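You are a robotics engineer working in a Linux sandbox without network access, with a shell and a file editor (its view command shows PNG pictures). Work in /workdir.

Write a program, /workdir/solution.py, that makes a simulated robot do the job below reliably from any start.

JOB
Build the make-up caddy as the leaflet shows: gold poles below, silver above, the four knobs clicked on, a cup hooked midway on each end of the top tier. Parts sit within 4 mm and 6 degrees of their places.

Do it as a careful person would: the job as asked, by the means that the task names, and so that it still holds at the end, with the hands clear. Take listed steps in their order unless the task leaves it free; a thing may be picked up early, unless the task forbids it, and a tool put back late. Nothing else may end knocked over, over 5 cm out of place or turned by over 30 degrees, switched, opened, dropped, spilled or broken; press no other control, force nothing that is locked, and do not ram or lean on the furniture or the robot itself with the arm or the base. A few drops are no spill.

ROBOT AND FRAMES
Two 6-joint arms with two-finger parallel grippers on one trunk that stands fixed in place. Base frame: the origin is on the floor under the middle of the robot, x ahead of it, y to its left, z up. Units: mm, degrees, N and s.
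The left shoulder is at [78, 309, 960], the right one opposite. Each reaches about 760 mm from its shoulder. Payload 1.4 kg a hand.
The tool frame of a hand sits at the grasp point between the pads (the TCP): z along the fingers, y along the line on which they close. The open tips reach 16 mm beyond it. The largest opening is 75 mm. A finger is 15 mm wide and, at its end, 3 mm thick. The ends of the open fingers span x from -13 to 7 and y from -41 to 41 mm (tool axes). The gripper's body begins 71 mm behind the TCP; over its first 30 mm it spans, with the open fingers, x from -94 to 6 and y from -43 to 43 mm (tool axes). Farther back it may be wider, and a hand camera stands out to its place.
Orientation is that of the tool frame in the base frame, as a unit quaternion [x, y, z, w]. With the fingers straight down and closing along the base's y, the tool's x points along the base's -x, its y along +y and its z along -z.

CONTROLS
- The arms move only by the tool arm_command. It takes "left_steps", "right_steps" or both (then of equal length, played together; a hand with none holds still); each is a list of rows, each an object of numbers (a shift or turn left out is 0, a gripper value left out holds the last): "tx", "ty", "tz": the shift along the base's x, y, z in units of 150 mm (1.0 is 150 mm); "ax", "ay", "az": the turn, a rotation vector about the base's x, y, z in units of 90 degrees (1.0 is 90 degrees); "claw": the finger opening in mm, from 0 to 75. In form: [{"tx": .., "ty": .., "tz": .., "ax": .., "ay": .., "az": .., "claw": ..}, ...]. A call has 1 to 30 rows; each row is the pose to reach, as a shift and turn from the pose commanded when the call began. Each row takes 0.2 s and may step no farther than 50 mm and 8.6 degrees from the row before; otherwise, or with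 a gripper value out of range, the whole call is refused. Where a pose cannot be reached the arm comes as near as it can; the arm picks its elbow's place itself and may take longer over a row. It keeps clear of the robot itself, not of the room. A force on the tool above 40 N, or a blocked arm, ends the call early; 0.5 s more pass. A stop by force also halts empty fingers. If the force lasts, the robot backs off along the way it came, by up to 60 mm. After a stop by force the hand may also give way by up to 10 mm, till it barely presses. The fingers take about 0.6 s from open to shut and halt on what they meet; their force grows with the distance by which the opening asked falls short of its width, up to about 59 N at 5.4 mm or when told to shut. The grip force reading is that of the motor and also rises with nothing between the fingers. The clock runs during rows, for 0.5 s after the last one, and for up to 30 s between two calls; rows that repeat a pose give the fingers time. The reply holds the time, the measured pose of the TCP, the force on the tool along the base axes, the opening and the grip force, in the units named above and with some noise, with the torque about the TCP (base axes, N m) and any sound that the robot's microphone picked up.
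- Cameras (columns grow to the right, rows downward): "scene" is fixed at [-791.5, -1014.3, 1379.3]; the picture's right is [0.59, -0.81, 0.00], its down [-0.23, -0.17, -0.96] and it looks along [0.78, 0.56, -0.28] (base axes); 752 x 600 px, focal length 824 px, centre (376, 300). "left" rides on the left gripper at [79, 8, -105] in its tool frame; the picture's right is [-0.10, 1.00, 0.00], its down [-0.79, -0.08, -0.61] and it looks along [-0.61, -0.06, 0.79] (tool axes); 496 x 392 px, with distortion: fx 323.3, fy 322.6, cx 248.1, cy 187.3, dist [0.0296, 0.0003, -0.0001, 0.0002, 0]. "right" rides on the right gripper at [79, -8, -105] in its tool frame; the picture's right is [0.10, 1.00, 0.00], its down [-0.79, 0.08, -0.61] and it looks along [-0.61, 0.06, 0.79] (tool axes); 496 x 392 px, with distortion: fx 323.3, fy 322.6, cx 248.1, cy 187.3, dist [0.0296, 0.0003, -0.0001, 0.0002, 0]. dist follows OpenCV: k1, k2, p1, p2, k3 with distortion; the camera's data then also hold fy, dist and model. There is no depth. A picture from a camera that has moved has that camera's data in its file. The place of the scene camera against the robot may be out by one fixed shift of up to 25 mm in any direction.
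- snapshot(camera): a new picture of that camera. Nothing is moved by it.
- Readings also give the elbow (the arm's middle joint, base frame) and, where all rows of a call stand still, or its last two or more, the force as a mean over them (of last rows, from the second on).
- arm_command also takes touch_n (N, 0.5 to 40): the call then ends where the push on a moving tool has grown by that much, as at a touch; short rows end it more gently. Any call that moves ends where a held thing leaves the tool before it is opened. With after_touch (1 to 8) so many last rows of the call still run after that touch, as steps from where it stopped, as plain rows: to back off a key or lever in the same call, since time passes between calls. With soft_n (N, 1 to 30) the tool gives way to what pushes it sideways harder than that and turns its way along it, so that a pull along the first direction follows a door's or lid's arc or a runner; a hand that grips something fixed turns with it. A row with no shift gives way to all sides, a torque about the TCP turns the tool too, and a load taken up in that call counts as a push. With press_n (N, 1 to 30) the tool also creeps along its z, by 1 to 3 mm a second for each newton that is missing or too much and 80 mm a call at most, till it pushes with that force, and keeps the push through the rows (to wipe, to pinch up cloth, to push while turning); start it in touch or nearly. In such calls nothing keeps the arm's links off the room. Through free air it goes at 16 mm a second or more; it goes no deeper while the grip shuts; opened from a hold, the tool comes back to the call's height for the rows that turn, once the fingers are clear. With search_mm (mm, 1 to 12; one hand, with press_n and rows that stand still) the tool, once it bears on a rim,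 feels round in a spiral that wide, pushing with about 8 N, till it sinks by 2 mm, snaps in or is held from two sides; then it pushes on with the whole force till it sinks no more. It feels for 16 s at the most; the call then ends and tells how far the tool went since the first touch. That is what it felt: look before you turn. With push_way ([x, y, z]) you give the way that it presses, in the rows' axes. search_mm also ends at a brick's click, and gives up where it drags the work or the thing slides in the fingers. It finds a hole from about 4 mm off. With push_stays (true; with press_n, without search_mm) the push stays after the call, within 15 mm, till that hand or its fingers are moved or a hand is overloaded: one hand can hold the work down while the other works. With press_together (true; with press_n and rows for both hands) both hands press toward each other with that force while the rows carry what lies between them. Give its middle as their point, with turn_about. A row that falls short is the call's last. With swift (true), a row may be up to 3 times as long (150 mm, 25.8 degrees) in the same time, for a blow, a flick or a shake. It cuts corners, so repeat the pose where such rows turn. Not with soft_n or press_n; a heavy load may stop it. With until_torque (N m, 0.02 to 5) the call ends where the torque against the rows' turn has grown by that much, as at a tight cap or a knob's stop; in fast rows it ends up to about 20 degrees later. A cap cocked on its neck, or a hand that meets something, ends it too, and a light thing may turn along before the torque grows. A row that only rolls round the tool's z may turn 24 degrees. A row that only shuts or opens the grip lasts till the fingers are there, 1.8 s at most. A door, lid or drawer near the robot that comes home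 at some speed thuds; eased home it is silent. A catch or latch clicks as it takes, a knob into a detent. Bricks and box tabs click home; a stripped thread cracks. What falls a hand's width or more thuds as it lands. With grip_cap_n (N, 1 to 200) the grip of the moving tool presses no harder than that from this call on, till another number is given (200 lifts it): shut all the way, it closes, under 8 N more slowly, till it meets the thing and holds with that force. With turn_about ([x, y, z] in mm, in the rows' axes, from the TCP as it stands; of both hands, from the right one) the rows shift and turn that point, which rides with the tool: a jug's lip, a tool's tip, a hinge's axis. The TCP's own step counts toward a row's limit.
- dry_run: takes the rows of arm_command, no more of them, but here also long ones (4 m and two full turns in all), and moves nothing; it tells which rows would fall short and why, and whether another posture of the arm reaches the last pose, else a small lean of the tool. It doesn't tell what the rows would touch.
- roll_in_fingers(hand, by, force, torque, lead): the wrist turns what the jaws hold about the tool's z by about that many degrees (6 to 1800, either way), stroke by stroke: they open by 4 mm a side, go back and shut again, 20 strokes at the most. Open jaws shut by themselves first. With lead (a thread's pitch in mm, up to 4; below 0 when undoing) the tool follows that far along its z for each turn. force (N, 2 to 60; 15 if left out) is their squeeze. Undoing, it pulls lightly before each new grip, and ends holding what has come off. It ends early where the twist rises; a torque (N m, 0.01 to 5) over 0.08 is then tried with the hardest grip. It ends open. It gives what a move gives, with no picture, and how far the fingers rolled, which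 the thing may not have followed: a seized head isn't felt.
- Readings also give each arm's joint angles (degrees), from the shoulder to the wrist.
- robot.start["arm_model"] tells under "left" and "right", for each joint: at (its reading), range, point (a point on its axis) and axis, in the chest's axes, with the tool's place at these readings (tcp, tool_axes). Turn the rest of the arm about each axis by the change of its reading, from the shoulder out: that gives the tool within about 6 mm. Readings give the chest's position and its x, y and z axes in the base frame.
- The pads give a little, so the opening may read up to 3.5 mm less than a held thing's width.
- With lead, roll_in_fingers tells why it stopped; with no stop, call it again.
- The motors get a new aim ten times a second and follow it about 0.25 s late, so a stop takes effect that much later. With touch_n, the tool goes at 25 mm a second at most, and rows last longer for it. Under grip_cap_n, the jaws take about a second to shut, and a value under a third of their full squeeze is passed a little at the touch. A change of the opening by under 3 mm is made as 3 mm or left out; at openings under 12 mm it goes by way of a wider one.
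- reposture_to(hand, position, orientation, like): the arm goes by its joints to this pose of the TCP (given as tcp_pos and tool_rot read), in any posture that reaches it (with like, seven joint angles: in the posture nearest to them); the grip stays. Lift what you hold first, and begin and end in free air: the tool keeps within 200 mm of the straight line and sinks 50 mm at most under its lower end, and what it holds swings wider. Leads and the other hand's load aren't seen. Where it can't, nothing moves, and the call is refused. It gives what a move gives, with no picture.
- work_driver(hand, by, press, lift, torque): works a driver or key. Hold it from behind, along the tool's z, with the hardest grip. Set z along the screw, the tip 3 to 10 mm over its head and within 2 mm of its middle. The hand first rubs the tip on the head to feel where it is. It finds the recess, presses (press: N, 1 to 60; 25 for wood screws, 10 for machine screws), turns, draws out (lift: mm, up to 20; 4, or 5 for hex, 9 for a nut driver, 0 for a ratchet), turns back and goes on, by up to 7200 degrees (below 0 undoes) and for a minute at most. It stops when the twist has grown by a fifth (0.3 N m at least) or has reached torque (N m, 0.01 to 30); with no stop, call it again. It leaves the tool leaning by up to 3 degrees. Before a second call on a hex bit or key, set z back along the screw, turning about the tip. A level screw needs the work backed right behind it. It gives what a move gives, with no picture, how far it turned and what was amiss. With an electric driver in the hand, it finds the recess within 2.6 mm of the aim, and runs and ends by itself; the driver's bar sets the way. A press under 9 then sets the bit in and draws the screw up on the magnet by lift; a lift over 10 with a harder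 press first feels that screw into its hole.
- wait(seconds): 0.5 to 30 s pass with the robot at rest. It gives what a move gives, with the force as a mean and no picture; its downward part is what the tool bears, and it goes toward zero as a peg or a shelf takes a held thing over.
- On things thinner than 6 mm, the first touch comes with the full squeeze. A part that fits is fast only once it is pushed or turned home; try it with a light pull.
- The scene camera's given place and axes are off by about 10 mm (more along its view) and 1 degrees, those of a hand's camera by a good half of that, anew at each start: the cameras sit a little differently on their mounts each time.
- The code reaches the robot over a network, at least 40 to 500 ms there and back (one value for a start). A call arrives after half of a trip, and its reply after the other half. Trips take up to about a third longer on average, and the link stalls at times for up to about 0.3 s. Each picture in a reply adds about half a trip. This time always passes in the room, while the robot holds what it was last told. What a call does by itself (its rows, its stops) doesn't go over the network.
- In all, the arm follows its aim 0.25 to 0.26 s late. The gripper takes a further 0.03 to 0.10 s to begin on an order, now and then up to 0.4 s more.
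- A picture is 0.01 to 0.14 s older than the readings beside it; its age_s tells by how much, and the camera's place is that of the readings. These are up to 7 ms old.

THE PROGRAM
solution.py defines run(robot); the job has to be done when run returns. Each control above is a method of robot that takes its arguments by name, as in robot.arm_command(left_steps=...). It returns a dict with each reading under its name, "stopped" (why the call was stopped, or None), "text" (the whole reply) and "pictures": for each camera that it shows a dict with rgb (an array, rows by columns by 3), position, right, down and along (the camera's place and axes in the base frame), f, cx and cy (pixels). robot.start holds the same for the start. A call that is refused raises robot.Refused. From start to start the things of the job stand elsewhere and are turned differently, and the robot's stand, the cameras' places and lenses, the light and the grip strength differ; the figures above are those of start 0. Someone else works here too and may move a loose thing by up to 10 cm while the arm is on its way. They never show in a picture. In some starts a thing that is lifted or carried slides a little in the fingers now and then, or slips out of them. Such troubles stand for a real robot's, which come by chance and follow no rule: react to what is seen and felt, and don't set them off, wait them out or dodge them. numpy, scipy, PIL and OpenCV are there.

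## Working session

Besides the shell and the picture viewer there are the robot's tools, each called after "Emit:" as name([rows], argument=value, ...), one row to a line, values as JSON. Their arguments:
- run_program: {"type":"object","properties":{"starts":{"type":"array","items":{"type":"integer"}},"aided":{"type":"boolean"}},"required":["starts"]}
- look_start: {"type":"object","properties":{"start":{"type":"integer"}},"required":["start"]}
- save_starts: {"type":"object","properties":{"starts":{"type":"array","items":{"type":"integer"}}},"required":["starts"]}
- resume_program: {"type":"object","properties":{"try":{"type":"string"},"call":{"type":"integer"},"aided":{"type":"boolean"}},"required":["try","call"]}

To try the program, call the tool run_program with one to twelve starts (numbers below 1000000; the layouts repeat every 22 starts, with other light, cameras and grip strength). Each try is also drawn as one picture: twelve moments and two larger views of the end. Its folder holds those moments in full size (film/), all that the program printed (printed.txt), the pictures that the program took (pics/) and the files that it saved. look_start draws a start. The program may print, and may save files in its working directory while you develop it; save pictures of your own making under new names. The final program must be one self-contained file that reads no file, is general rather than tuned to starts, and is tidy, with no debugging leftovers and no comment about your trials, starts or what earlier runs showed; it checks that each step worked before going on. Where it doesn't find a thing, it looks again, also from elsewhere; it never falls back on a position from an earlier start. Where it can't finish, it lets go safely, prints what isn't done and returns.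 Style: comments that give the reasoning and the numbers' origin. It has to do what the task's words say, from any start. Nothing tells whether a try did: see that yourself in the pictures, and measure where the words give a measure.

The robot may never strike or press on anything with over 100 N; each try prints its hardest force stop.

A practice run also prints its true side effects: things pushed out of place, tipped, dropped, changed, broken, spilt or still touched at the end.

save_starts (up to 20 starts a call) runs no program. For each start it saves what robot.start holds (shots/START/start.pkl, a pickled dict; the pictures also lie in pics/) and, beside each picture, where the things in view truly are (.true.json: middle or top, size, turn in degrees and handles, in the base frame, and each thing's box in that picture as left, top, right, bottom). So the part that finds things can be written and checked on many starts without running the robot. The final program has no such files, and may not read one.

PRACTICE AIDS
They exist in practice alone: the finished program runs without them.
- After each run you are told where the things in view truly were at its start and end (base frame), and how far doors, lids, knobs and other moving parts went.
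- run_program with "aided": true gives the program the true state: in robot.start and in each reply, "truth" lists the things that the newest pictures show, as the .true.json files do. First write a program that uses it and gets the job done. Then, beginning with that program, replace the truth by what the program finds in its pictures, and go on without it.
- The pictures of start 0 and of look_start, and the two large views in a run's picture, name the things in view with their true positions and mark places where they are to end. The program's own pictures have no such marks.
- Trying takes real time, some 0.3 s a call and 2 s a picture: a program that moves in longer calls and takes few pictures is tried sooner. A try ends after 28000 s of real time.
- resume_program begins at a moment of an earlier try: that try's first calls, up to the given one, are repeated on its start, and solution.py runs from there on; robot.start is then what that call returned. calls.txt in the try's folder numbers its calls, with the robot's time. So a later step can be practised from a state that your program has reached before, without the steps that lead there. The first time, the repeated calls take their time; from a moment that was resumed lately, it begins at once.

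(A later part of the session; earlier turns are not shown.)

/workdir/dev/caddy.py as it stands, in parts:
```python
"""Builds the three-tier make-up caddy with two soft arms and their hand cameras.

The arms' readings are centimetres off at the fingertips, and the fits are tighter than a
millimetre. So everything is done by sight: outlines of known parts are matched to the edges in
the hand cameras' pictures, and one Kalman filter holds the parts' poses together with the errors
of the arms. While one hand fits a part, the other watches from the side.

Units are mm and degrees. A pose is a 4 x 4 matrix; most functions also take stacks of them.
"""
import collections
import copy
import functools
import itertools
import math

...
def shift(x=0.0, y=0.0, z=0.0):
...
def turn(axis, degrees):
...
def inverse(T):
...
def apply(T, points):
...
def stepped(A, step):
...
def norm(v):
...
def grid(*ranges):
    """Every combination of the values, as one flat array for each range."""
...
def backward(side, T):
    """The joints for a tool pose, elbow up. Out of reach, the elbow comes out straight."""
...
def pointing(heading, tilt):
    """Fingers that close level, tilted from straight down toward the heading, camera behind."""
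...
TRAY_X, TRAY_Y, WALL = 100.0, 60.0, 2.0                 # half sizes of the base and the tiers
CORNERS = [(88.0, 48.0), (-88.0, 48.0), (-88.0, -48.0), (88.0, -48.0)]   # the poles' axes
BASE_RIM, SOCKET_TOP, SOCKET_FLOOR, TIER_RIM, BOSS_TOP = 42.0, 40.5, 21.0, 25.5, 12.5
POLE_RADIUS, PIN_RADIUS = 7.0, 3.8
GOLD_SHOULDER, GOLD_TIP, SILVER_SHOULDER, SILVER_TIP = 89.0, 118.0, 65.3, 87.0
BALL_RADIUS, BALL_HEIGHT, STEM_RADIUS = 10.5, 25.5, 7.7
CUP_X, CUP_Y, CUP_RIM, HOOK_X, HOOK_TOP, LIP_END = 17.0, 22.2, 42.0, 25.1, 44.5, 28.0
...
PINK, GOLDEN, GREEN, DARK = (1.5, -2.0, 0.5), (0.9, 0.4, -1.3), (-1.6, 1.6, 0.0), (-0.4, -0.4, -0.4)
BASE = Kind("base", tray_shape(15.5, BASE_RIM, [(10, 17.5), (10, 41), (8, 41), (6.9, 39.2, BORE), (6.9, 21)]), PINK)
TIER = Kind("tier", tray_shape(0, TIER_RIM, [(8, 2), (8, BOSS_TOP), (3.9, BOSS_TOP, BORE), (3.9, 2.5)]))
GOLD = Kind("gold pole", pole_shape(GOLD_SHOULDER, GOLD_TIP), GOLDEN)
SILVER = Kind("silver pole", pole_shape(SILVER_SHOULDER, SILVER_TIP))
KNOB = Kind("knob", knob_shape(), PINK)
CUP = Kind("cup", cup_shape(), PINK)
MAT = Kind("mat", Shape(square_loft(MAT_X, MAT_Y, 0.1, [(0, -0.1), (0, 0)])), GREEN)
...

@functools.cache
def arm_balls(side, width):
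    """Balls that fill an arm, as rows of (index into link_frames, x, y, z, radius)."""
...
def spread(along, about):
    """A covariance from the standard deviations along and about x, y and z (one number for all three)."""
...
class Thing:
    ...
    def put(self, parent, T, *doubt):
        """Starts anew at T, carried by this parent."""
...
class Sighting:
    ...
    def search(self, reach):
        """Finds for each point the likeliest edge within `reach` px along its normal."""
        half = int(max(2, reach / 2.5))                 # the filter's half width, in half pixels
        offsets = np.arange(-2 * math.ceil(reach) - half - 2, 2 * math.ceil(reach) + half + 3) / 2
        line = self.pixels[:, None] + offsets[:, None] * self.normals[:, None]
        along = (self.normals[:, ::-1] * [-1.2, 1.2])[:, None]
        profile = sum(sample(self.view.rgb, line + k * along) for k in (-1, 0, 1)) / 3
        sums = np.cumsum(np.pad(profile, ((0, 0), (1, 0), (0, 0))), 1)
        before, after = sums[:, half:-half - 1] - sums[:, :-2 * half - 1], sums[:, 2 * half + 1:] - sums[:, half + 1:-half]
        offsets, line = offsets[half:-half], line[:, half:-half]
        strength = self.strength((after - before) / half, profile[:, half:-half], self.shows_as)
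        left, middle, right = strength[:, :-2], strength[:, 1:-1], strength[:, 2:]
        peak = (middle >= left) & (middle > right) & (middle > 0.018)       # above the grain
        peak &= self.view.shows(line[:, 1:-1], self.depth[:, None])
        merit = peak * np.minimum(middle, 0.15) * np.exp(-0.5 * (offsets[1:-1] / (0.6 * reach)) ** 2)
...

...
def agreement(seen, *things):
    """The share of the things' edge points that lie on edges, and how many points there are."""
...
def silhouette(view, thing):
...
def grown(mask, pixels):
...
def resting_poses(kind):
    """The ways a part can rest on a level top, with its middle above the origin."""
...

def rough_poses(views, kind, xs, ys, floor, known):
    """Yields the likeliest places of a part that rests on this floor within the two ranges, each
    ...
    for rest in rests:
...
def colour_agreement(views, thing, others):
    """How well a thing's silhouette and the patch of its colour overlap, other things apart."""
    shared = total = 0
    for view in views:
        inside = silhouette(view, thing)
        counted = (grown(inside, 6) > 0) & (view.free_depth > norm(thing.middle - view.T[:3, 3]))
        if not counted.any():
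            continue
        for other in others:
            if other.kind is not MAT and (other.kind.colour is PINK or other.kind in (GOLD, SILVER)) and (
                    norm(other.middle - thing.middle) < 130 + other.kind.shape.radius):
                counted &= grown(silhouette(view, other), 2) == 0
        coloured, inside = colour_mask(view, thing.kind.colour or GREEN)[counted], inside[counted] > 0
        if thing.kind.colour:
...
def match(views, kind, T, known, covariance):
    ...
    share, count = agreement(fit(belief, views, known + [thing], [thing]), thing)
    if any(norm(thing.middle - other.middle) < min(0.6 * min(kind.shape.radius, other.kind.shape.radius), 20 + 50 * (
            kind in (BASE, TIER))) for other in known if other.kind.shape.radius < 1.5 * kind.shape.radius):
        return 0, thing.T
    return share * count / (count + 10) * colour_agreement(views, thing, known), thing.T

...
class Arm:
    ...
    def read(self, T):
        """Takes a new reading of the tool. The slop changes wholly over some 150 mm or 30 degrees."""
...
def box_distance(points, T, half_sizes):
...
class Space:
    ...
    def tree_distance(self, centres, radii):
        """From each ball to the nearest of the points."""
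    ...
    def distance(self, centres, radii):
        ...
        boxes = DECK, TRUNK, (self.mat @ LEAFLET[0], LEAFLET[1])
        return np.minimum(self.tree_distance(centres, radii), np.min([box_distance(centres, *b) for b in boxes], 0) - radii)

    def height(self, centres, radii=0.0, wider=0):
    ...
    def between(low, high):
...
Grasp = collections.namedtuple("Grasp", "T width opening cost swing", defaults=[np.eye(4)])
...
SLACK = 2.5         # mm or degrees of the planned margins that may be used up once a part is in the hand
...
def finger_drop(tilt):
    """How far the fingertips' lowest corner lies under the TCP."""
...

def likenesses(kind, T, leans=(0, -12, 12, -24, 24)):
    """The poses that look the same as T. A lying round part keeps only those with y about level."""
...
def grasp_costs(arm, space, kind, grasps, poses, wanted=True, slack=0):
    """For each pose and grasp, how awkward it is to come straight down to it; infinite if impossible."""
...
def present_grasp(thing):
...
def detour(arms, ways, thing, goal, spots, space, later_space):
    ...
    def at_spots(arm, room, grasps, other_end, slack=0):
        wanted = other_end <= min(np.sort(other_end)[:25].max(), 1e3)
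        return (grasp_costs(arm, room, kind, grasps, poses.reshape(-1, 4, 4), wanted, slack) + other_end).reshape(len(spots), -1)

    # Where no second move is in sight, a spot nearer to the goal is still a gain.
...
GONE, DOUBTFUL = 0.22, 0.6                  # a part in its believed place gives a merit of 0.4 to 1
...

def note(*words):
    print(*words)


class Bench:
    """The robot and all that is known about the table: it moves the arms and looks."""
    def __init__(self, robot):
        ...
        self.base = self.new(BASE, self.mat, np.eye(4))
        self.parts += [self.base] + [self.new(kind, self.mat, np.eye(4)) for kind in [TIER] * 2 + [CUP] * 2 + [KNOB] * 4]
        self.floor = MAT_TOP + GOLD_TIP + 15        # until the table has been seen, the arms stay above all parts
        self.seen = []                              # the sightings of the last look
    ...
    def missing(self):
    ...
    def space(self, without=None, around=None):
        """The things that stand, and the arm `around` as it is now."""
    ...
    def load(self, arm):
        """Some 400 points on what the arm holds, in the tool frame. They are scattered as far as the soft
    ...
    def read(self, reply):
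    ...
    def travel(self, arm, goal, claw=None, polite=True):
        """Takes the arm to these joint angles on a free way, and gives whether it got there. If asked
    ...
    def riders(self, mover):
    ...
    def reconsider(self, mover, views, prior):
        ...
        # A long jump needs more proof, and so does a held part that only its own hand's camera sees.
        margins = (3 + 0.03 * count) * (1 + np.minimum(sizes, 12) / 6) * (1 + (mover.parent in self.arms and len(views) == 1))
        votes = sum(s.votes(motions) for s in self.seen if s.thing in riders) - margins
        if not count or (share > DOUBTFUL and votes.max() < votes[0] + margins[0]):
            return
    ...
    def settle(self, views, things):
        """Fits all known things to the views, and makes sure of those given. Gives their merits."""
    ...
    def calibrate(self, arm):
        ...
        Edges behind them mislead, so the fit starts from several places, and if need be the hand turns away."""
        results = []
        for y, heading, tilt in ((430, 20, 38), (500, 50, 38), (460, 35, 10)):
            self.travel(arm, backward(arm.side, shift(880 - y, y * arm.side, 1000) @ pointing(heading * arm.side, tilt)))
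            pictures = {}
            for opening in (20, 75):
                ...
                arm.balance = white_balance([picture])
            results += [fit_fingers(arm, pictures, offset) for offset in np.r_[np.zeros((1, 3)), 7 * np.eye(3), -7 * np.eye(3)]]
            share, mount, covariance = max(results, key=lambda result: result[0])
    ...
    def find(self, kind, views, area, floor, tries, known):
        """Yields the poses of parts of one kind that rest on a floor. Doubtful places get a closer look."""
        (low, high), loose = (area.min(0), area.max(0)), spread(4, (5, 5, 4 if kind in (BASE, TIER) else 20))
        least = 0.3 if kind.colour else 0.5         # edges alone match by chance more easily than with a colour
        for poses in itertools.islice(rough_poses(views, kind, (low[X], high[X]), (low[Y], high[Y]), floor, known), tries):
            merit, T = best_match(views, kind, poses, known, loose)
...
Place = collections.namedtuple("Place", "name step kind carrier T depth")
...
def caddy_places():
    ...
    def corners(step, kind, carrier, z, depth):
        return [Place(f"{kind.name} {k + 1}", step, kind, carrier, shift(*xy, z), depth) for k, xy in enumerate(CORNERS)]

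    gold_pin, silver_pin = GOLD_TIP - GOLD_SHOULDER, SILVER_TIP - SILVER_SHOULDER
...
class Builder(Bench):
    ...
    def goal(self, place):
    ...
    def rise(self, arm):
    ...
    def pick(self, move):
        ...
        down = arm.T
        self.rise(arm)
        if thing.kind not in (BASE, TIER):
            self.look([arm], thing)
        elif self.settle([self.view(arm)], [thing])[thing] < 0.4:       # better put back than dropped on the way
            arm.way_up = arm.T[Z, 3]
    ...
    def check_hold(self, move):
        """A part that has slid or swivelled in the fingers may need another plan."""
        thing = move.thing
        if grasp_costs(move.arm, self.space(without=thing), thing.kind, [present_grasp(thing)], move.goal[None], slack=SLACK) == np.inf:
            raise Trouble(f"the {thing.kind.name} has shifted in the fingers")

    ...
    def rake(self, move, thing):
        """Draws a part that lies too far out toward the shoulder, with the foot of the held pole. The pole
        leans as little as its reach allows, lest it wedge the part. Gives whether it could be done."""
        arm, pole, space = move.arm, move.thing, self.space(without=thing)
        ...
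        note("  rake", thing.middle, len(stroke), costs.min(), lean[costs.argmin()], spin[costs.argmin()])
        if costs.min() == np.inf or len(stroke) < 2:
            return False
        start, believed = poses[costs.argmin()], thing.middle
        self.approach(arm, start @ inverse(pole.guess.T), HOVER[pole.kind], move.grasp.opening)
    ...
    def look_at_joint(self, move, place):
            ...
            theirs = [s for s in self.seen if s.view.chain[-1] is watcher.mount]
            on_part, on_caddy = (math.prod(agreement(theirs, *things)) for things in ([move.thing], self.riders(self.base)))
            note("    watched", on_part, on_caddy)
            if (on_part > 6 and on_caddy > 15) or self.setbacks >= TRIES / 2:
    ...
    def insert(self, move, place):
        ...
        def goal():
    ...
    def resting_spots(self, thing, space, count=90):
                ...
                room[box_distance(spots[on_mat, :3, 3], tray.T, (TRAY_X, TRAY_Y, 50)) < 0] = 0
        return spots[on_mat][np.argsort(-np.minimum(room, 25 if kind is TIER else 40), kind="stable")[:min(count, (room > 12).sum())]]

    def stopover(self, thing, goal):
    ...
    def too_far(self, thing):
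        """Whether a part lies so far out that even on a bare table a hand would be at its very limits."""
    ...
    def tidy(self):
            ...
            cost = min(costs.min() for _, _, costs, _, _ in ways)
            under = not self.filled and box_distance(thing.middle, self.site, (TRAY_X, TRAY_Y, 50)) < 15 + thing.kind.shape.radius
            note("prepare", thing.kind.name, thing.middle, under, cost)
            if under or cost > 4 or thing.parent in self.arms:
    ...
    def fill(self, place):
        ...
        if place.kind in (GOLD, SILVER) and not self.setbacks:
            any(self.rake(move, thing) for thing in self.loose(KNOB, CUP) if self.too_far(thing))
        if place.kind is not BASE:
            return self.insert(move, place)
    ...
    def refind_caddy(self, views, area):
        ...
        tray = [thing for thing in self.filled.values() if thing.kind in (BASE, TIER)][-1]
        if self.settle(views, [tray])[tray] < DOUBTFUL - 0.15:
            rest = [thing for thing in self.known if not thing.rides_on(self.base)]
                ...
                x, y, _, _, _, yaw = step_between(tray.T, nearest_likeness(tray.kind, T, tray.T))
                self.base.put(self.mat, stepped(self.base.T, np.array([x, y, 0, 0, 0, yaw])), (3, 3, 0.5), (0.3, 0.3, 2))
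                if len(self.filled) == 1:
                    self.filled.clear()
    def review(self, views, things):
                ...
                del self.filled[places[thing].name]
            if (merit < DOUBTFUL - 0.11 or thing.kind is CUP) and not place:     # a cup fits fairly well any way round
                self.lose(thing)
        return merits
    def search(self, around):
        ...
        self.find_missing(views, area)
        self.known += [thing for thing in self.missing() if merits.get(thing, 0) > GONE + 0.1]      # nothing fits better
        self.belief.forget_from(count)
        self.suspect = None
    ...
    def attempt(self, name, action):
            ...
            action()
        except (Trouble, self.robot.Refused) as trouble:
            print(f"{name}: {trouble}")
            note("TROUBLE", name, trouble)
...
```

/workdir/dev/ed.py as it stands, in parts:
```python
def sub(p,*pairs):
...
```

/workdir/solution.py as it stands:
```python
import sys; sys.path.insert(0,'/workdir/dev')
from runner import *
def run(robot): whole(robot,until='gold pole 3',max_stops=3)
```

Emit:
run_program(starts=[38,48], aided=true)

```text
start 38: the program ran to its end; ended at 352 s after 313 calls; force stops 0; side effects: none; picture: runs/017_start38/film.png
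truly, at the start (base frame, mm): pink caddy base middle [462.0, -132.0, 775.0], turned 77.0 degrees; white caddy tier middle [569.0, 142.0, 767.0], turned -83.0 degrees; white caddy tier middle [552.0, -405.0, 767.0], turned -81.0 degrees; long gold pole middle [352.0, 243.0, 813.0], turned -92.0 degrees; short silver pole middle [326.0, -446.0, 797.0], turned -92.0 degrees; long gold pole middle [350.0, 191.0, 813.0], turned -92.0 degrees; short silver pole middle [328.0, -394.0, 797.0], turned -92.0 degrees; long gold pole middle [348.0, 139.0, 813.0], turned -92.0 degrees; short silver pole middle [330.0, -342.0, 797.0], turned -92.0 degrees; long gold pole middle [346.0, 87.0, 813.0], turned -92.0 degrees; short silver pole middle [332.0, -290.0, 797.0], turned -92.0 degrees; pink hanging cup middle [426.0, 196.0, 776.0], turned -72.0 degrees; pink hanging cup middle [422.0, -363.0, 776.0], turned -169.0 degrees; pink ball knob middle [714.0, 8.0, 755.0], turned -120.0 degrees; pink ball knob middle [263.0, 132.0, 755.0], turned 47.0 degrees; pink ball knob middle [425.0, -300.0, 764.0], turned 91.0 degrees
truly, at the end (base frame, mm): pink caddy base middle [432.0, -47.0, 775.0], turned 87.0 degrees; white caddy tier middle [569.0, 142.0, 767.0], turned -83.0 degrees; white caddy tier middle [552.0, -405.0, 767.0], turned -81.0 degrees; long gold pole middle [484.0, 38.0, 833.0], turned -33.0 degrees; short silver pole middle [326.0, -446.0, 797.0], turned -92.0 degrees; long gold pole middle [389.0, 44.0, 833.0], turned -18.0 degrees; short silver pole middle [328.0, -394.0, 797.0], turned -92.0 degrees; long gold pole middle [348.0, 139.0, 813.0], turned -92.0 degrees; short silver pole middle [330.0, -342.0, 797.0], turned -92.0 degrees; long gold pole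 middle [475.0, -137.0, 833.0], turned -108.0 degrees; short silver pole middle [332.0, -290.0, 797.0], turned -92.0 degrees; pink hanging cup middle [426.0, 196.0, 776.0], turned -72.0 degrees; pink hanging cup middle [422.0, -363.0, 776.0], turned -169.0 degrees; pink ball knob middle [466.0, -223.0, 763.0], turned -3.0 degrees; pink ball knob middle [263.0, 132.0, 755.0], turned 47.0 degrees; pink ball knob middle [425.0, -300.0, 764.0], turned 91.0 degrees
filled 4 {} t 351

start 48: the program ran to its end; ended at 390 s after 347 calls; force stops 0; side effects: none; picture: runs/017_start48/film.png
truly, at the start (base frame, mm): pink caddy base middle [590.0, -57.0, 775.0], turned -88.0 degrees; white caddy tier middle [577.0, 236.0, 767.0], turned -2.0 degrees; white caddy tier middle [641.0, -321.0, 767.0], turned -88.0 degrees; long gold pole middle [417.0, 281.0, 813.0], turned -88.0 degrees; short silver pole middle [444.0, -409.0, 797.0], turned -88.0 degrees; long gold pole middle [419.0, 229.0, 813.0], turned -88.0 degrees; short silver pole middle [442.0, -357.0, 797.0], turned -88.0 degrees; long gold pole middle [421.0, 177.0, 813.0], turned -88.0 degrees; short silver pole middle [440.0, -305.0, 797.0], turned -88.0 degrees; long gold pole middle [423.0, 125.0, 813.0], turned -88.0 degrees; short silver pole middle [438.0, -253.0, 797.0], turned -88.0 degrees; pink hanging cup middle [699.0, 53.0, 776.0], turned -55.0 degrees; pink hanging cup middle [399.0, -360.0, 776.0], turned -179.0 degrees; pink ball knob middle [442.0, 325.0, 759.0], turned 87.0 degrees; pink ball knob middle [479.0, 79.0, 764.0], turned 123.0 degrees; pink ball knob middle [478.0, -200.0, 764.0], turned 6.0 degrees
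truly, at the end (base frame, mm): pink caddy base middle [445.0, -9.0, 775.0], turned -87.0 degrees; white caddy tier middle [577.0, 236.0, 767.0], turned -2.0 degrees; white caddy tier middle [641.0, -321.0, 767.0], turned -88.0 degrees; long gold pole middle [489.0, 81.0, 833.0], turned -43.0 degrees; short silver pole middle [444.0, -409.0, 797.0], turned -88.0 degrees; long gold pole middle [392.0, 77.0, 833.0], turned -102.0 degrees; short silver pole middle [442.0, -357.0, 797.0], turned -88.0 degrees; long gold pole middle [421.0, 177.0, 813.0], turned -88.0 degrees; short silver pole middle [440.0, -305.0, 797.0], turned -88.0 degrees; long gold pole middle [497.0, -95.0, 833.0], turned -132.0 degrees; short silver pole middle [438.0, -253.0, 797.0], turned -88.0 degrees; pink hanging cup middle [602.0, 53.0, 776.0], turned -165.0 degrees; pink hanging cup middle [399.0, -360.0, 776.0], turned -179.0 degrees; pink ball knob middle [442.0, 325.0, 759.0], turned 89.0 degrees; pink ball knob middle [535.0, -398.0, 764.0], turned 36.0 degrees; pink ball knob middle [478.0, -200.0, 764.0], turned 6.0 degrees
filled 4 {} t 389
```

```bash
cd /workdir; n=$(grep " rake" runs/017_start38/log.txt | head -1 | cut -d' ' -f1); python3 dev/lg.py 017 38 $n $((n+30)) | cut -c1-140; python3 dev/lg.py 017 38 $((n+30)) 400 -l | grep -E "==|direct|held|TROUBLE|detour|prepare knob|find|review knob|fell|at \[" | cut -c1-120; echo; python3 dev/lg.py 017 48 0 400 -l | grep -E "==|direct|held|TROUBLE|detour|rests|fell|at \[|rake" | cut -c1-120
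```

```text
115 look ((gold pole 0.88))
115 held [-1.9 0.2 -0.9 0.1 0.4 -0.3] 12.50
115 rake [712.9 9.1 756.7] 6 5.48 25 200
  > 117 left 17 [-395.6 330.2 159.8 -4.2 41.6 77.0] [272.6 429.5 1010.8] F [-0.3 -0.1 -0.7] w 74.5 0.1
  > 119 right 12 [369.1 -83.5 -7.2 15.7 -19.4 -27.5] [704.5 11.7 903.3] F [-2.5 -2.2 0.2] w 12.5 50.8
120 look ((gold pole 0.95) (knob 0.50))
  > 121 right 3 [-0.6 0.9 -12.0 0.4 -0.5 0.1] [703.4 12.6 888.0] F [2.7 1.6 -0.7] w 12.5 50.3
  > 122 right 3 [0.7 0.2 -12.0 0.3 -0.6 0.2] [704.4 13.7 881.0] F [1.0 -0.1 0.9] w 12.5 50.2
  > 123 right 3 [-0.3 -0.9 -12.0 -0.3 0.2 -0.2] [704.8 12.4 870.7] F [0.3 0.6 0.7] w 12.5 49.8
  > 124 right 3 [-0.7 0.4 -12.0 -0.3 0.3 -0.1] [703.1 12.9 855.9] F [-2.9 -1.2 -0.4] w 12.5 50.3
  > 125 right 3 [1.0 -0.1 -12.0 -0.1 -0.2 -0.2] [704.4 13.2 845.8] F [-1.6 -1.3 -0.2] w 12.5 50.1
  > 126 right 2 [-0.3 -0.4 -7.1 0.0 0.1 0.2] [703.9 13.0 838.5] F [0.7 -0.6 0.1] w 12.5 49.8
  > 127 right 1 [0.2 -0.2 -4.8 0.1 -0.2 0.3] [704.2 12.1 833.6] F [1.3 0.6 -0.3] w 12.5 50.1
127 stroke [0.0 -0.7 -0.1 0.0 0.1 0.1] [1.3 0.6 -0.3]
  > 128 right 3 [-13.5 -5.8 -0.1 -0.0 -0.1 -0.1] [692.7 6.6 833.5] F [3.3 1.0 -1.2] w 12.5 50.4
  > 129 right 1 [-2.0 -0.3 -0.1 -0.2 0.4 0.1] [690.4 6.8 833.1] F [2.2 0.4 0.0] w 12.5 50.4
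129 stroke [-0.2 0.5 -0.5 0.3 -0.5 0.0] [2.2 0.4 0.0]
  > 130 right 3 [-13.1 -6.9 0.1 -0.3 0.5 -0.0] [676.8 0.3 833.0] F [2.2 1.5 0.5] w 12.5 50.1
130 stroke [-0.5 0.4 -0.2 -0.1 -0.0 0.0] [2.2 1.5 0.5]
  > 131 right 3 [-13.0 -6.9 -0.1 0.1 0.0 -0.0] [663.9 -6.3 832.5] F [2.6 1.3 -0.2] w 12.5 50.5
131 stroke [0.1 0.3 -0.4 -0.1 -0.2 -0.0] [2.6 1.3 -0.2]
  > 132 right 3 [-13.6 -6.8 0.2 0.1 0.2 0.0] [650.2 -13.9 832.5] F [1.7 1.3 -1.0] w 12.5 50.3
132 stroke [-0.2 -0.8 -0.1 -0.1 0.3 -0.1] [1.7 1.3 -1.0]
  > 133 right 3 [-13.4 -5.7 -0.1 0.1 -0.3 0.1] [636.9 -19.7 832.3] F [1.9 1.9 -0.4] w 12.5 50.3
133 stroke [0.1 -0.2 -0.1 -0.1 0.2 0.2] [1.9 1.9 -0.4]
  > 134 right 3 [-13.6 -6.3 -0.1 0.1 -0.2 -0.2] [623.0 -25.3 831.7] F [2.3 0.9 -0.1] w 12.5 49.7
134 stroke [-0.3 0.7 -0.6 0.2 -0.3 0.1] [2.3 0.9 -0.1]
  > 135 right 6 [0.0 -0.7 71.0 -0.0 -0.0 -0.0] [621.9 -27.4 900.2] F [-0.1 -0.1 -1.5] w 12.5 49.8
135 watch -0.22 166 [-163.8 180.2 109.8] False
  > 137 left 16 [131.7 -471.8 -137.5 -23.7 -31.5 -49.2] [402.5 -41.5 873.7] F [0.9 -0.6 0.4] w 74.5 0.0
138 look ((base 0.94))
  > 140 right 6 [-151.3 -109.3 26.1 -14.4 20.7 11.4] [471.8 -137.2 929.3] F [2.0 -0.4 -0.8] w 12.5 50.2
142 look ((gold pole 0.91) (base 0.91))
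142 hover [-2.1 0.1 -0.7 0.0 0.8 0.0]
  > 143 right 3 [-0.1 0.9 -12.0 0.2 -0.3 0.3] [470.8 -135.6 919.4] F [0.1 0.3 -0.2] w 12.5 50.2
  > 144 right 3 [0.7 -0.8 -12.0 -0.1 -0.4 0.1] [471.1 -136.9 907.1] F [-0.3 -0.2 0.5] w 12.5 50.3
  > 145 right 3 [0.4 0.5 -12.0 0.1 -0.1 -0.0] [472.6 -135.7 894.7] F [0.2 0.4 0.8] w 12.5 49.9
187 find knob 0.66 [638.9 -16.8 753.6]
187 == gold pole 2
187 prepare knob [583.8 -140.2 765.2] False 0.62
187 prepare knob [424.6 -300.4 765.7] False 0.03
187 prepare knob [641.5 -34.5 755.9] False inf
187 detour 2.78 right [458.9 -207.8 762.2]
201 at [-0.4 -0.3 -1.0 -0.4 0.2 -0.0] [0.1 -0.9 7.8]
205 held [1.0 -0.0 1.4 0.7 -2.3 -0.5] 19.00
220 prepare knob [261.2 131.1 755.3] False 0.32
220 direct (0.10 0.12 0.04) left
233 at [0.4 0.1 0.3 -0.1 0.1 -0.1] [0.7 0.6 1.0]
236 held [-1.7 -0.1 -0.7 -0.3 1.3 0.4] 12.50
266 == gold pole 3
266 direct (0.09 0.03) left
280 at [-0.1 -0.3 0.2 -0.1 0.0 -0.2] [0.0 0.1 -1.0]
283 held [-0.8 -0.0 0.7 0.5 1.2 -0.2] 12.50

64 mat [539.3 -58.4 754.5 -0.0 0.0 2.5] (0.72 1553) ([0.0 0.5 0.2 3.3 0.3 0.9] [-0.0 0.1 0.1 1.3 0.0 1.4])
65 == base
65 detour 43.41 left [551.9 105.6 754.5]
78 at [-0.8 -0.2 0.1 0.0 0.3 -0.3] [2.2 -0.8 -0.7]
81 held [-1.1 -0.3 -0.3 -0.1 -0.5 -0.3] 1.90
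97 rests [1.0 1.3 -0.0 -0.1 -0.2 0.2]
97 detour 1.35 right [538.3 -379.1 762.5]
111 at [0.6 -0.2 -1.4 -0.3 0.1 0.1] [1.6 -0.2 8.8]
115 held [0.5 0.3 0.9 0.3 -0.5 0.7] 19.20
129 rests [-2.0 -2.3 1.2 -0.1 0.0 -0.0]
129 direct (0.34) right
142 at [-0.3 -0.0 0.2 -0.2 0.1 0.2] [1.8 0.4 0.2]
146 held [-1.1 0.1 -0.6 0.3 0.6 0.5] 2.60
160 rests [0.6 1.3 0.1 0.1 -0.1 0.1]
161 == gold pole 1
161 detour 2.84 left [596.9 53.4 754.8]
175 at [0.6 -0.4 0.8 0.0 -0.2 -0.1] [-0.4 0.0 0.0]
178 held [-1.3 -0.3 -2.2 -0.3 1.1 -0.7] 43.70
192 rests [-1.7 1.1 -0.3 0.1 -0.3 -0.6]
192 direct (0.03 0.25 0.35 0.93) right
209 at [0.6 -0.3 0.9 0.2 0.0 -0.3] [-0.1 0.2 0.6]
212 held [-2.4 0.3 -1.6 0.5 0.8 -0.1] 12.70
247 == gold pole 2
247 direct (0.15 0.15 0.03) left
262 at [0.3 -0.1 0.6 -0.1 0.3 0.2] [0.8 -0.6 0.7]
265 held [-0.2 -0.2 -0.9 0.2 1.2 -0.6] 12.50
294 == gold pole 3
294 direct (0.14 0.03) left
306 at [-0.5 -0.2 0.2 -0.2 0.0 -0.1] [-1.2 0.4 0.3]
309 held [-0.5 -0.0 -0.9 -0.0 0.3 -0.1] 12.50
```

```bash
cd /workdir/dev; cat build.py; awk 'length>120 && !/note\(/ {print FILENAME":"FNR": "length}' src/*.py | tr '\n' ' '; echo; grep -c "note(" src/*.py; python3 -m pyflakes --version; python3 --version; python3 -c "import pycodestyle" 
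```

```text
import glob,sys
s='\n\n'.join(open(f).read().rstrip('\n')+'\n' for f in sorted(glob.glob('/workdir/dev/src/*.py')))
open('/workdir/dev/caddy.py','w').write(s)
if 'final' in sys.argv: open('/workdir/solution.py','w').write(s)
src/40_vision.py:154: 123 src/70_planning.py:58: 124 src/70_planning.py:176: 122 src/70_planning.py:191: 135 src/70_planning.py:217: 123 src/70_planning.py:297: 129 src/80_bench.py:47: 121 src/80_bench.py:240: 126 src/80_bench.py:279: 121 src/80_bench.py:286: 128 src/80_bench.py:359: 123 src/90_job.py:17: 121 src/90_job.py:138: 136 src/90_job.py:256: 124 src/90_job.py:360: 134 src/90_job.py:433: 130 src/90_job.py:476: 121 src/90_job.py:515: 121 
src/10_geometry.py:0
src/20_shapes.py:0
src/30_filter.py:0
src/40_vision.py:0
src/50_finding.py:0
src/60_arm.py:0
src/70_planning.py:0
src/80_bench.py:10
src/90_job.py:23
Python 3.13.15
python3.13: No module named pyflakes
Traceback (most recent call last):
  File "<string>", line 1, in <module>
    import pycodestyle
ModuleNotFoundError: No module named 'pycodestyle'
```

```bash
cd /workdir/dev; python3 - <<'EOF'
import sys; sys.path.insert(0,'/workdir/dev')
import pickle, numpy as np, caddy as c
pickle.dump({(k.name,m):[tuple(g) for g in c.grasps_of(k,m)] for k in (c.BASE,c.TIER,c.GOLD,c.SILVER,c.KNOB,c.CUP) for m in (False,True)},open('/workdir/tmp/grasps_before.pkl','wb'))
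EOF
cat > e34.py <<'EOF'
from ed import *
between('10_geometry.py','"""Builds','import collections',
'''"""Builds the three-tier make-up caddy with two soft arms and their hand cameras.

The arms' readings are centimetres off at the fingertips, and the fits are tighter than a
millimetre. So everything is done by sight: outlines of known parts are matched to the edges in
the hand cameras' pictures, and one Kalman filter holds the parts' poses together with the errors
of the arms. While one hand fits a part, the other watches from the side.

The hands first survey the table. Then they stand the base where both can reach it, and fill the
places of the leaflet in its order. A step that fails raises Trouble: the hands come up, look at what
is in doubt, and try again in another way. In the end they inspect the caddy and go clear of it.

Units are mm and degrees. A pose is a 4 x 4 matrix; most functions also take stacks of them.
"""
''')
sub('40_vision.py',
"""        before, after = sums[:, half:-half - 1] - sums[:, :-2 * half - 1], sums[:, 2 * half + 1:] - sums[:, half + 1:-half]
""","""        before = sums[:, half:-half - 1] - sums[:, :-2 * half - 1]
        after = sums[:, 2 * half + 1:] - sums[:, half + 1:-half]
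""")
sub('50_finding.py',
"""    if any(norm(thing.middle - other.middle) < min(0.6 * min(kind.shape.radius, other.kind.shape.radius), 20 + 50 * (
            kind in (BASE, TIER))) for other in known if other.kind.shape.radius < 1.5 * kind.shape.radius):
        return 0, thing.T
""","""    for other in known:         # two things cannot be in one place, though a small one can lie in a tray
        sizes = kind.shape.radius, other.kind.shape.radius
        apart = min(0.6 * min(sizes), 70 if kind in (BASE, TIER) else 20)
        if sizes[1] < 1.5 * sizes[0] and norm(thing.middle - other.middle) < apart:
            return 0, thing.T
""",
"""        if not counted.any():
            continue
        for other in others:
            if other.kind is not MAT and (other.kind.colour is PINK or other.kind in (GOLD, SILVER)) and (
                    norm(other.middle - thing.middle) < 130 + other.kind.shape.radius):
                counted &= grown(silhouette(view, other), 2) == 0
""","""        if not counted.any():
            continue
        for other in others:
            counted &= grown(silhouette(view, other), 2) == 0
""",
"""    shared = total = 0
    for view in views:
""","""    others = [other for other in others if other.kind in (BASE, CUP, KNOB, GOLD, SILVER)
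              and norm(other.middle - thing.middle) < 130 + other.kind.shape.radius]
    shared = total = 0
    for view in views:
""")
sub('70_planning.py',
"""        return np.minimum(self.tree_distance(centres, radii), np.min([box_distance(centres, *b) for b in boxes], 0) - radii)
""","""        to_boxes = np.min([box_distance(centres, *b) for b in boxes], 0) - radii
        return np.minimum(self.tree_distance(centres, radii), to_boxes)
""",
"""        return (grasp_costs(arm, room, kind, grasps, poses.reshape(-1, 4, 4), wanted, slack) + other_end).reshape(len(spots), -1)
""","""        costs = grasp_costs(arm, room, kind, grasps, poses.reshape(-1, 4, 4), wanted, slack)
        return (costs + other_end).reshape(len(spots), -1)
""")
between('70_planning.py',"@functools.cache\ndef grasps_of","def likenesses",
'''def pole_grasps(kind, makeshift):
    """Just under the shoulder, and best at a tilt of 40 degrees: that passes the pin and reaches far."""
    top = GOLD_SHOULDER if kind is GOLD else SILVER_SHOULDER
    holds = (14, 3, 5, 0), (28, 3, 10, 0.3), (28, 0, 12.5, 0.8)        # the last is for a pole that lies
    for (below, across, depth, cost), tilt in itertools.product(holds, range(-140, 141, 10)):
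        yield Grasp(shift(z=top - below) @ pointing(0, tilt) @ shift(across, 0, -depth), 2 * POLE_RADIUS, 34,
                    cost + abs(abs(tilt) - 40) / 100)
    if makeshift:       # askew across a pole that lies
        for along, way, askew, tilt in zip(*grid((-25, 0, 20), (0, 180), range(-54, 55, 18), (0, 20, 35, 44, 50))):
            spot = inverse(resting_poses(kind)[1]) @ shift(along, 0, POLE_RADIUS)
            yield Grasp(spot @ pointing(way, tilt) @ shift(-2, 0, -12.5), 2 * POLE_RADIUS, round(32 + 0.8 * abs(askew)),
                        2 + abs(askew) / 18, spot @ turn(Z, askew) @ inverse(spot))


def knob_grasps(kind, makeshift):
    """By the ball and near the fingertips, since the ball lies only 10 mm above the table."""
    for tilt, (depth, opening, cost) in itertools.product(range(-150, 151, 6), ((10, 35, 0), (12.5, 29, 1))):
        yield Grasp(shift(z=BALL_HEIGHT) @ pointing(0, tilt) @ shift(1, 0, -depth), 2 * BALL_RADIUS, opening, cost)
    if makeshift:       # askew by the ball, or from the ball to the stem's end
        lying = resting_poses(kind)[0]
        ball, end = apply(lying, [[0, 0, BALL_HEIGHT], [0, 0, 0]])
        for heading, tilt, roll in zip(*grid(range(0, 360, 15), (-30, 0, 20, 35, 44, 50, 53, 56), (0, -18, 18))):
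            tool = pointing(heading, tilt) @ turn(Z, roll) @ shift(1, 0, -12.5)
            reach = abs((end - ball) @ tool[:3, Y])
            middle, width, opening = (ball, 21, 33) if reach < 19 else (ball + 0.35 * (end - ball), 12 + reach, 48)
            if roll == 0 or tilt > 45:
                yield Grasp(inverse(lying) @ shift(*middle) @ tool, round(width), opening, 2 + abs(roll) / 18)


def tray_grasps(kind, _):
    """By a wall, as deep as the floor allows, and best near the centre of mass."""
    for heading, tilt in itertools.product((0, 90, 180, 270), (-30, -15, 0, 15, 30, 40, 50, 58)):
        out, alongs = (TRAY_Y, (0, -15, 15, -35, 35, -55)) if heading % 180 == 0 else (TRAY_X, (0, -15, 15))
        z = (BASE_RIM if kind is BASE else TIER_RIM) - 18 + finger_drop(tilt)
        for side, along in itertools.product((1, -1), alongs):
            yield Grasp(turn(Z, heading) @ shift(along, side * (out - WALL / 2), z) @ pointing(0, tilt), WALL, 22,
                        abs(along) / 50 + out / 200)


def cup_grasps(_, makeshift):
    """Across the cup, or by one of the three walls that have no hook."""
    walls = shift(1.4 - CUP_X) @ turn(Z, 90), shift(-3, CUP_Y - 1.4), shift(-3, 1.4 - CUP_Y)
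    for way, tilt in itertools.product((0, 180), range(-120, 121, 10)):
        z, tool = CUP_RIM - 17 + finger_drop(tilt), turn(Z, way) @ pointing(0, tilt)
        yield Grasp(shift(-3, 0, 26) @ tool @ shift(z=-4), 2 * CUP_Y, 64, 0.3)
        if abs(tilt) <= 60:
            yield from (Grasp(wall @ shift(z=z) @ tool, WALL, 20, cost) for wall, cost in zip(walls, (0.2, 0.6, 0.6)))
    if makeshift:       # by the top of a wall and askew, which reaches farthest
        walls = walls[0], shift(y=CUP_Y - 1.4), shift(y=1.4 - CUP_Y)
        for wall, way, askew, tilt in itertools.product(walls, (0, 180), range(-24, 25, 12), (0, 30, 45, 50, 55, 60)):
            spot = wall @ turn(Z, way)
            yield Grasp(spot @ shift(-4, 0, CUP_RIM - 11 + finger_drop(tilt)) @ pointing(0, tilt), WALL, 24,
                        2 + abs(askew) / 12, spot @ turn(Z, askew) @ inverse(spot))


@functools.cache
def grasps_of(kind, makeshift=False):
    """The ways to hold a part in which the open hand clears it. For round parts, `likenesses` supplies
    the turn about their axis. Makeshift grasps only serve to get a part out of a tight or far place."""
    def fits(grasp):
        balls = arm_balls(0, grasp.opening)
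        balls = balls[balls[:, 0] == 6]
        gaps = skin.query(apply(grasp.swing @ grasp.T, balls[:, 1:4]))[0] - balls[:, 4]
        return (gaps > np.where(balls[:, 4] > 14, 11, 3)).all()

    skin = cKDTree(kind.skin)
    source = {GOLD: pole_grasps, SILVER: pole_grasps, KNOB: knob_grasps, CUP: cup_grasps}.get(kind, tray_grasps)
    return list(filter(fits, source(kind, makeshift)))


''')
sub('80_bench.py',
"""        self.parts += [self.base] + [self.new(kind, self.mat, np.eye(4)) for kind in [TIER] * 2 + [CUP] * 2 + [KNOB] * 4]
""","""        self.parts.append(self.base)
        self.parts += [self.new(kind, self.mat, np.eye(4)) for kind in [TIER] * 2 + [CUP] * 2 + [KNOB] * 4]
""",
"""        margins = (3 + 0.03 * count) * (1 + np.minimum(sizes, 12) / 6) * (1 + (mover.parent in self.arms and len(views) == 1))
""","""        margins = (3 + 0.03 * count) * (1 + np.minimum(sizes, 12) / 6)
        margins *= 2 if mover.parent in self.arms and len(views) == 1 else 1
""",
"""        results = []
        for y, heading, tilt in ((430, 20, 38), (500, 50, 38), (460, 35, 10)):
            self.travel(arm, backward(arm.side, shift(880 - y, y * arm.side, 1000) @ pointing(heading * arm.side, tilt)))
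""","""        results, offsets = [], np.r_[np.zeros((1, 3)), 7 * np.eye(3), -7 * np.eye(3)]
        for x, y, heading, tilt in ((450, 430, 20, 38), (380, 500, 50, 38), (420, 460, 35, 10)):
            self.travel(arm, backward(arm.side, shift(x, y * arm.side, 1000) @ pointing(heading * arm.side, tilt)))
""",
"""for offset in np.r_[np.zeros((1, 3)), 7 * np.eye(3), -7 * np.eye(3)]]""","for offset in offsets]",
"""        (low, high), loose = (area.min(0), area.max(0)), spread(4, (5, 5, 4 if kind in (BASE, TIER) else 20))
""","""        xs, ys = ((area[:, axis].min(), area[:, axis].max()) for axis in (X, Y))
        loose = spread(4, (5, 5, 4 if kind in (BASE, TIER) else 20))
""",
"(low[X], high[X]), (low[Y], high[Y]), floor, known)","xs, ys, floor, known)")
sub('90_job.py',
"""        return [Place(f"{kind.name} {k + 1}", step, kind, carrier, shift(*xy, z), depth) for k, xy in enumerate(CORNERS)]
""","""        return [Place(f"{kind.name} {k}", step, kind, carrier, shift(*xy, z), depth) for k, xy in enumerate(CORNERS, 1)]
""",
"""        thing = move.thing
        if grasp_costs(move.arm, self.space(without=thing), thing.kind, [present_grasp(thing)], move.goal[None], slack=SLACK) == np.inf:
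""","""        thing, space = move.thing, self.space(without=move.thing)
        if grasp_costs(move.arm, space, thing.kind, [present_grasp(thing)], move.goal[None], slack=SLACK) == np.inf:
""",
"""            on_part, on_caddy = (math.prod(agreement(theirs, *things)) for things in ([move.thing], self.riders(self.base)))
""","""            on_part = math.prod(agreement(theirs, move.thing))      # how many points lie on edges
            on_caddy = math.prod(agreement(theirs, *self.riders(self.base)))
""",
"""        return spots[on_mat][np.argsort(-np.minimum(room, 25 if kind is TIER else 40), kind="stable")[:min(count, (room > 12).sum())]]
""","""        order = np.argsort(-np.minimum(room, 25 if kind is TIER else 40), kind="stable")    # more room is of no use
        return spots[on_mat][order[:min(count, (room > 12).sum())]]
""",
"""            under = not self.filled and box_distance(thing.middle, self.site, (TRAY_X, TRAY_Y, 50)) < 15 + thing.kind.shape.radius
""","""            gap = box_distance(thing.middle, self.site, (TRAY_X, TRAY_Y, 50)) - thing.kind.shape.radius
            under = not self.filled and gap < 15
""",
"""            if (merit < DOUBTFUL - 0.11 or thing.kind is CUP) and not place:     # a cup fits fairly well any way round
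""","""            if not place and (merit < 0.49 or thing.kind is CUP):       # a cup fits fairly well any way round
""",
"""        if self.settle(views, [tray])[tray] < DOUBTFUL - 0.15:""","""        if self.settle(views, [tray])[tray] < 0.45:""",
"""        self.known += [thing for thing in self.missing() if merits.get(thing, 0) > GONE + 0.1]      # nothing fits better
""","""        # Where nothing better has turned up, a doubtful pose is kept after all.
        self.known += [thing for thing in self.missing() if merits.get(thing, 0) > GONE + 0.1]
""",
"""        self.base.put(self.mat, stepped(self.base.T, np.array([x, y, 0, 0, 0, yaw])), (3, 3, 0.5), (0.3, 0.3, 2))
""","""        moved = stepped(self.base.T, np.array([x, y, 0, 0, 0, yaw]))
                self.base.put(self.mat, moved, (3, 3, 0.5), (0.3, 0.3, 2))
""",
"""            any(self.rake(move, thing) for thing in self.loose(KNOB, CUP) if self.too_far(thing))
""","""            for thing in filter(self.too_far, self.loose(KNOB, CUP)):
                self.rake(move, thing)
""",
"lest it wedge the part. Gives whether it could be done.","lest it wedge the part. Where the part ends up is seen later.",
"""        if costs.min() == np.inf or len(stroke) < 2:
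            return False
""","""        if costs.min() == np.inf or len(stroke) < 2:
            return
""",
"""        self.rise(arm)
        return True

    def watch""","""        self.rise(arm)

    def watch""",
"""        except (Trouble, self.robot.Refused) as trouble:
""","""        except (Trouble, self.robot.Refused, ValueError, cv2.error) as trouble:     # the last two: unusable pictures
""")
EOF
python3 e34.py; cat > build.py <<'EOF'
import glob,sys,re
s='\n\n'.join(open(f).read().rstrip('\n')+'\n' for f in sorted(glob.glob('/workdir/dev/src/*.py')))
open('/workdir/dev/caddy.py','w').write(s)
f=s.replace('def note(*words):\n    print(*words)\n\n\n','')
f=re.sub(r'^ *note\(.*\n','',f,flags=re.M)
compile(f,'final','exec'); assert 'note(' not in f
open('/workdir/dev/final.py','w').write(f)
long=[i+1 for i,l in enumerate(f.split('\n')) if len(l)>120]
if long: print('long lines in final.py',long)
if 'final' in sys.argv: open('/workdir/solution.py','w').write(f)
EOF
python3 build.py; python3 - <<'EOF'
import sys; sys.path.insert(0,'/workdir/dev')
import pickle, numpy as np, caddy as c
old=pickle.load(open('/workdir/tmp/grasps_before.pkl','rb'))
for k in (c.BASE,c.TIER,c.GOLD,c.SILVER,c.KNOB,c.CUP):
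    for m in (False,True):
        new=c.grasps_of(k,m); o=old[k.name,m]
        print(k.name,m,len(o),len(new),len(o)==len(new) and all(np.allclose(a,b) for g,h in zip(o,new) for a,b in zip(g,h)),end='; ')
EOF
```

```text
base False 256 256 True; base True 256 256 True; tier False 264 264 True; tier True 264 264 True; gold pole False 86 86 True; gold pole True 294 294 True; silver pole False 87 87 True; silver pole True 297 297 True; knob False 102 102 True; knob True 370 370 True; cup False 54 54 True; cup True 110 110 True; 
```

```bash
cd /workdir; for d in runs/016_start* runs/017_start*; do echo $d $(stat -c %y $d/caddy_used.py | cut -c12-19) $(stat -c %y $d/log.txt | cut -c12-19) $(tail -1 $d/log.txt | cut -c1-50); done; grep -h "slipped\|has moved\|shifted in" runs/01[2-6]_start*/log.txt | cut -d' ' -f4- | sort | uniq -c; df -h /workdir | tail -1; du -sh runs
```

```text
runs/016_start15 10:07:09 10:15:20 200 275 LIMIT
runs/016_start23 10:07:10 10:55:54 1084 1219 done leaving cpu 228.80
runs/016_start25 10:07:49 11:41:37 1511 2091 done leaving cpu 461.80
runs/016_start26 10:07:10 10:57:06 1099 1321 done leaving cpu 251.14
runs/016_start29 10:07:50 11:25:15 1355 1847 done leaving cpu 384.17
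runs/016_start32 10:07:10 10:49:44 955 1094 done leaving cpu 198.18
runs/016_start34 10:07:51 10:54:33 1038 1193 done leaving cpu 216.22
runs/016_start5 10:07:49 10:55:18 1028 1269 done leaving cpu 218.36
runs/017_start38 12:23:13 12:35:19 313 351 done gold pole 3 cpu 67.74
runs/017_start48 12:23:13 12:37:10 347 389 done gold pole 3 cpu 70.78
      3 base the base has moved
      1 base the base slipped out of the right hand
      1 base the cup has moved
      1 base the cup slipped out of the left hand
      1 base the knob slipped out of the right hand
      1 cup 2 the cup has shifted in the fingers
      1 gold pole 1 the cup slipped out of the left hand
      2 gold pole 1 the gold pole has moved
      2 gold pole 4 the gold pole has moved
      1 knob 1 the knob slipped out of the right hand
      2 knob 2 the knob has moved
      1 knob 3 the knob slipped out of the right hand
      1 knob 4 the knob has shifted in the fingers
      1 silver pole 1 the silver pole slipped out of the right hand
      2 silver pole 2 the silver pole has moved
      1 silver pole 4 the silver pole has moved
      2 upper tier the tier has moved
/dev/vda        252G   19G   63G  23% /
16G	runs
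```

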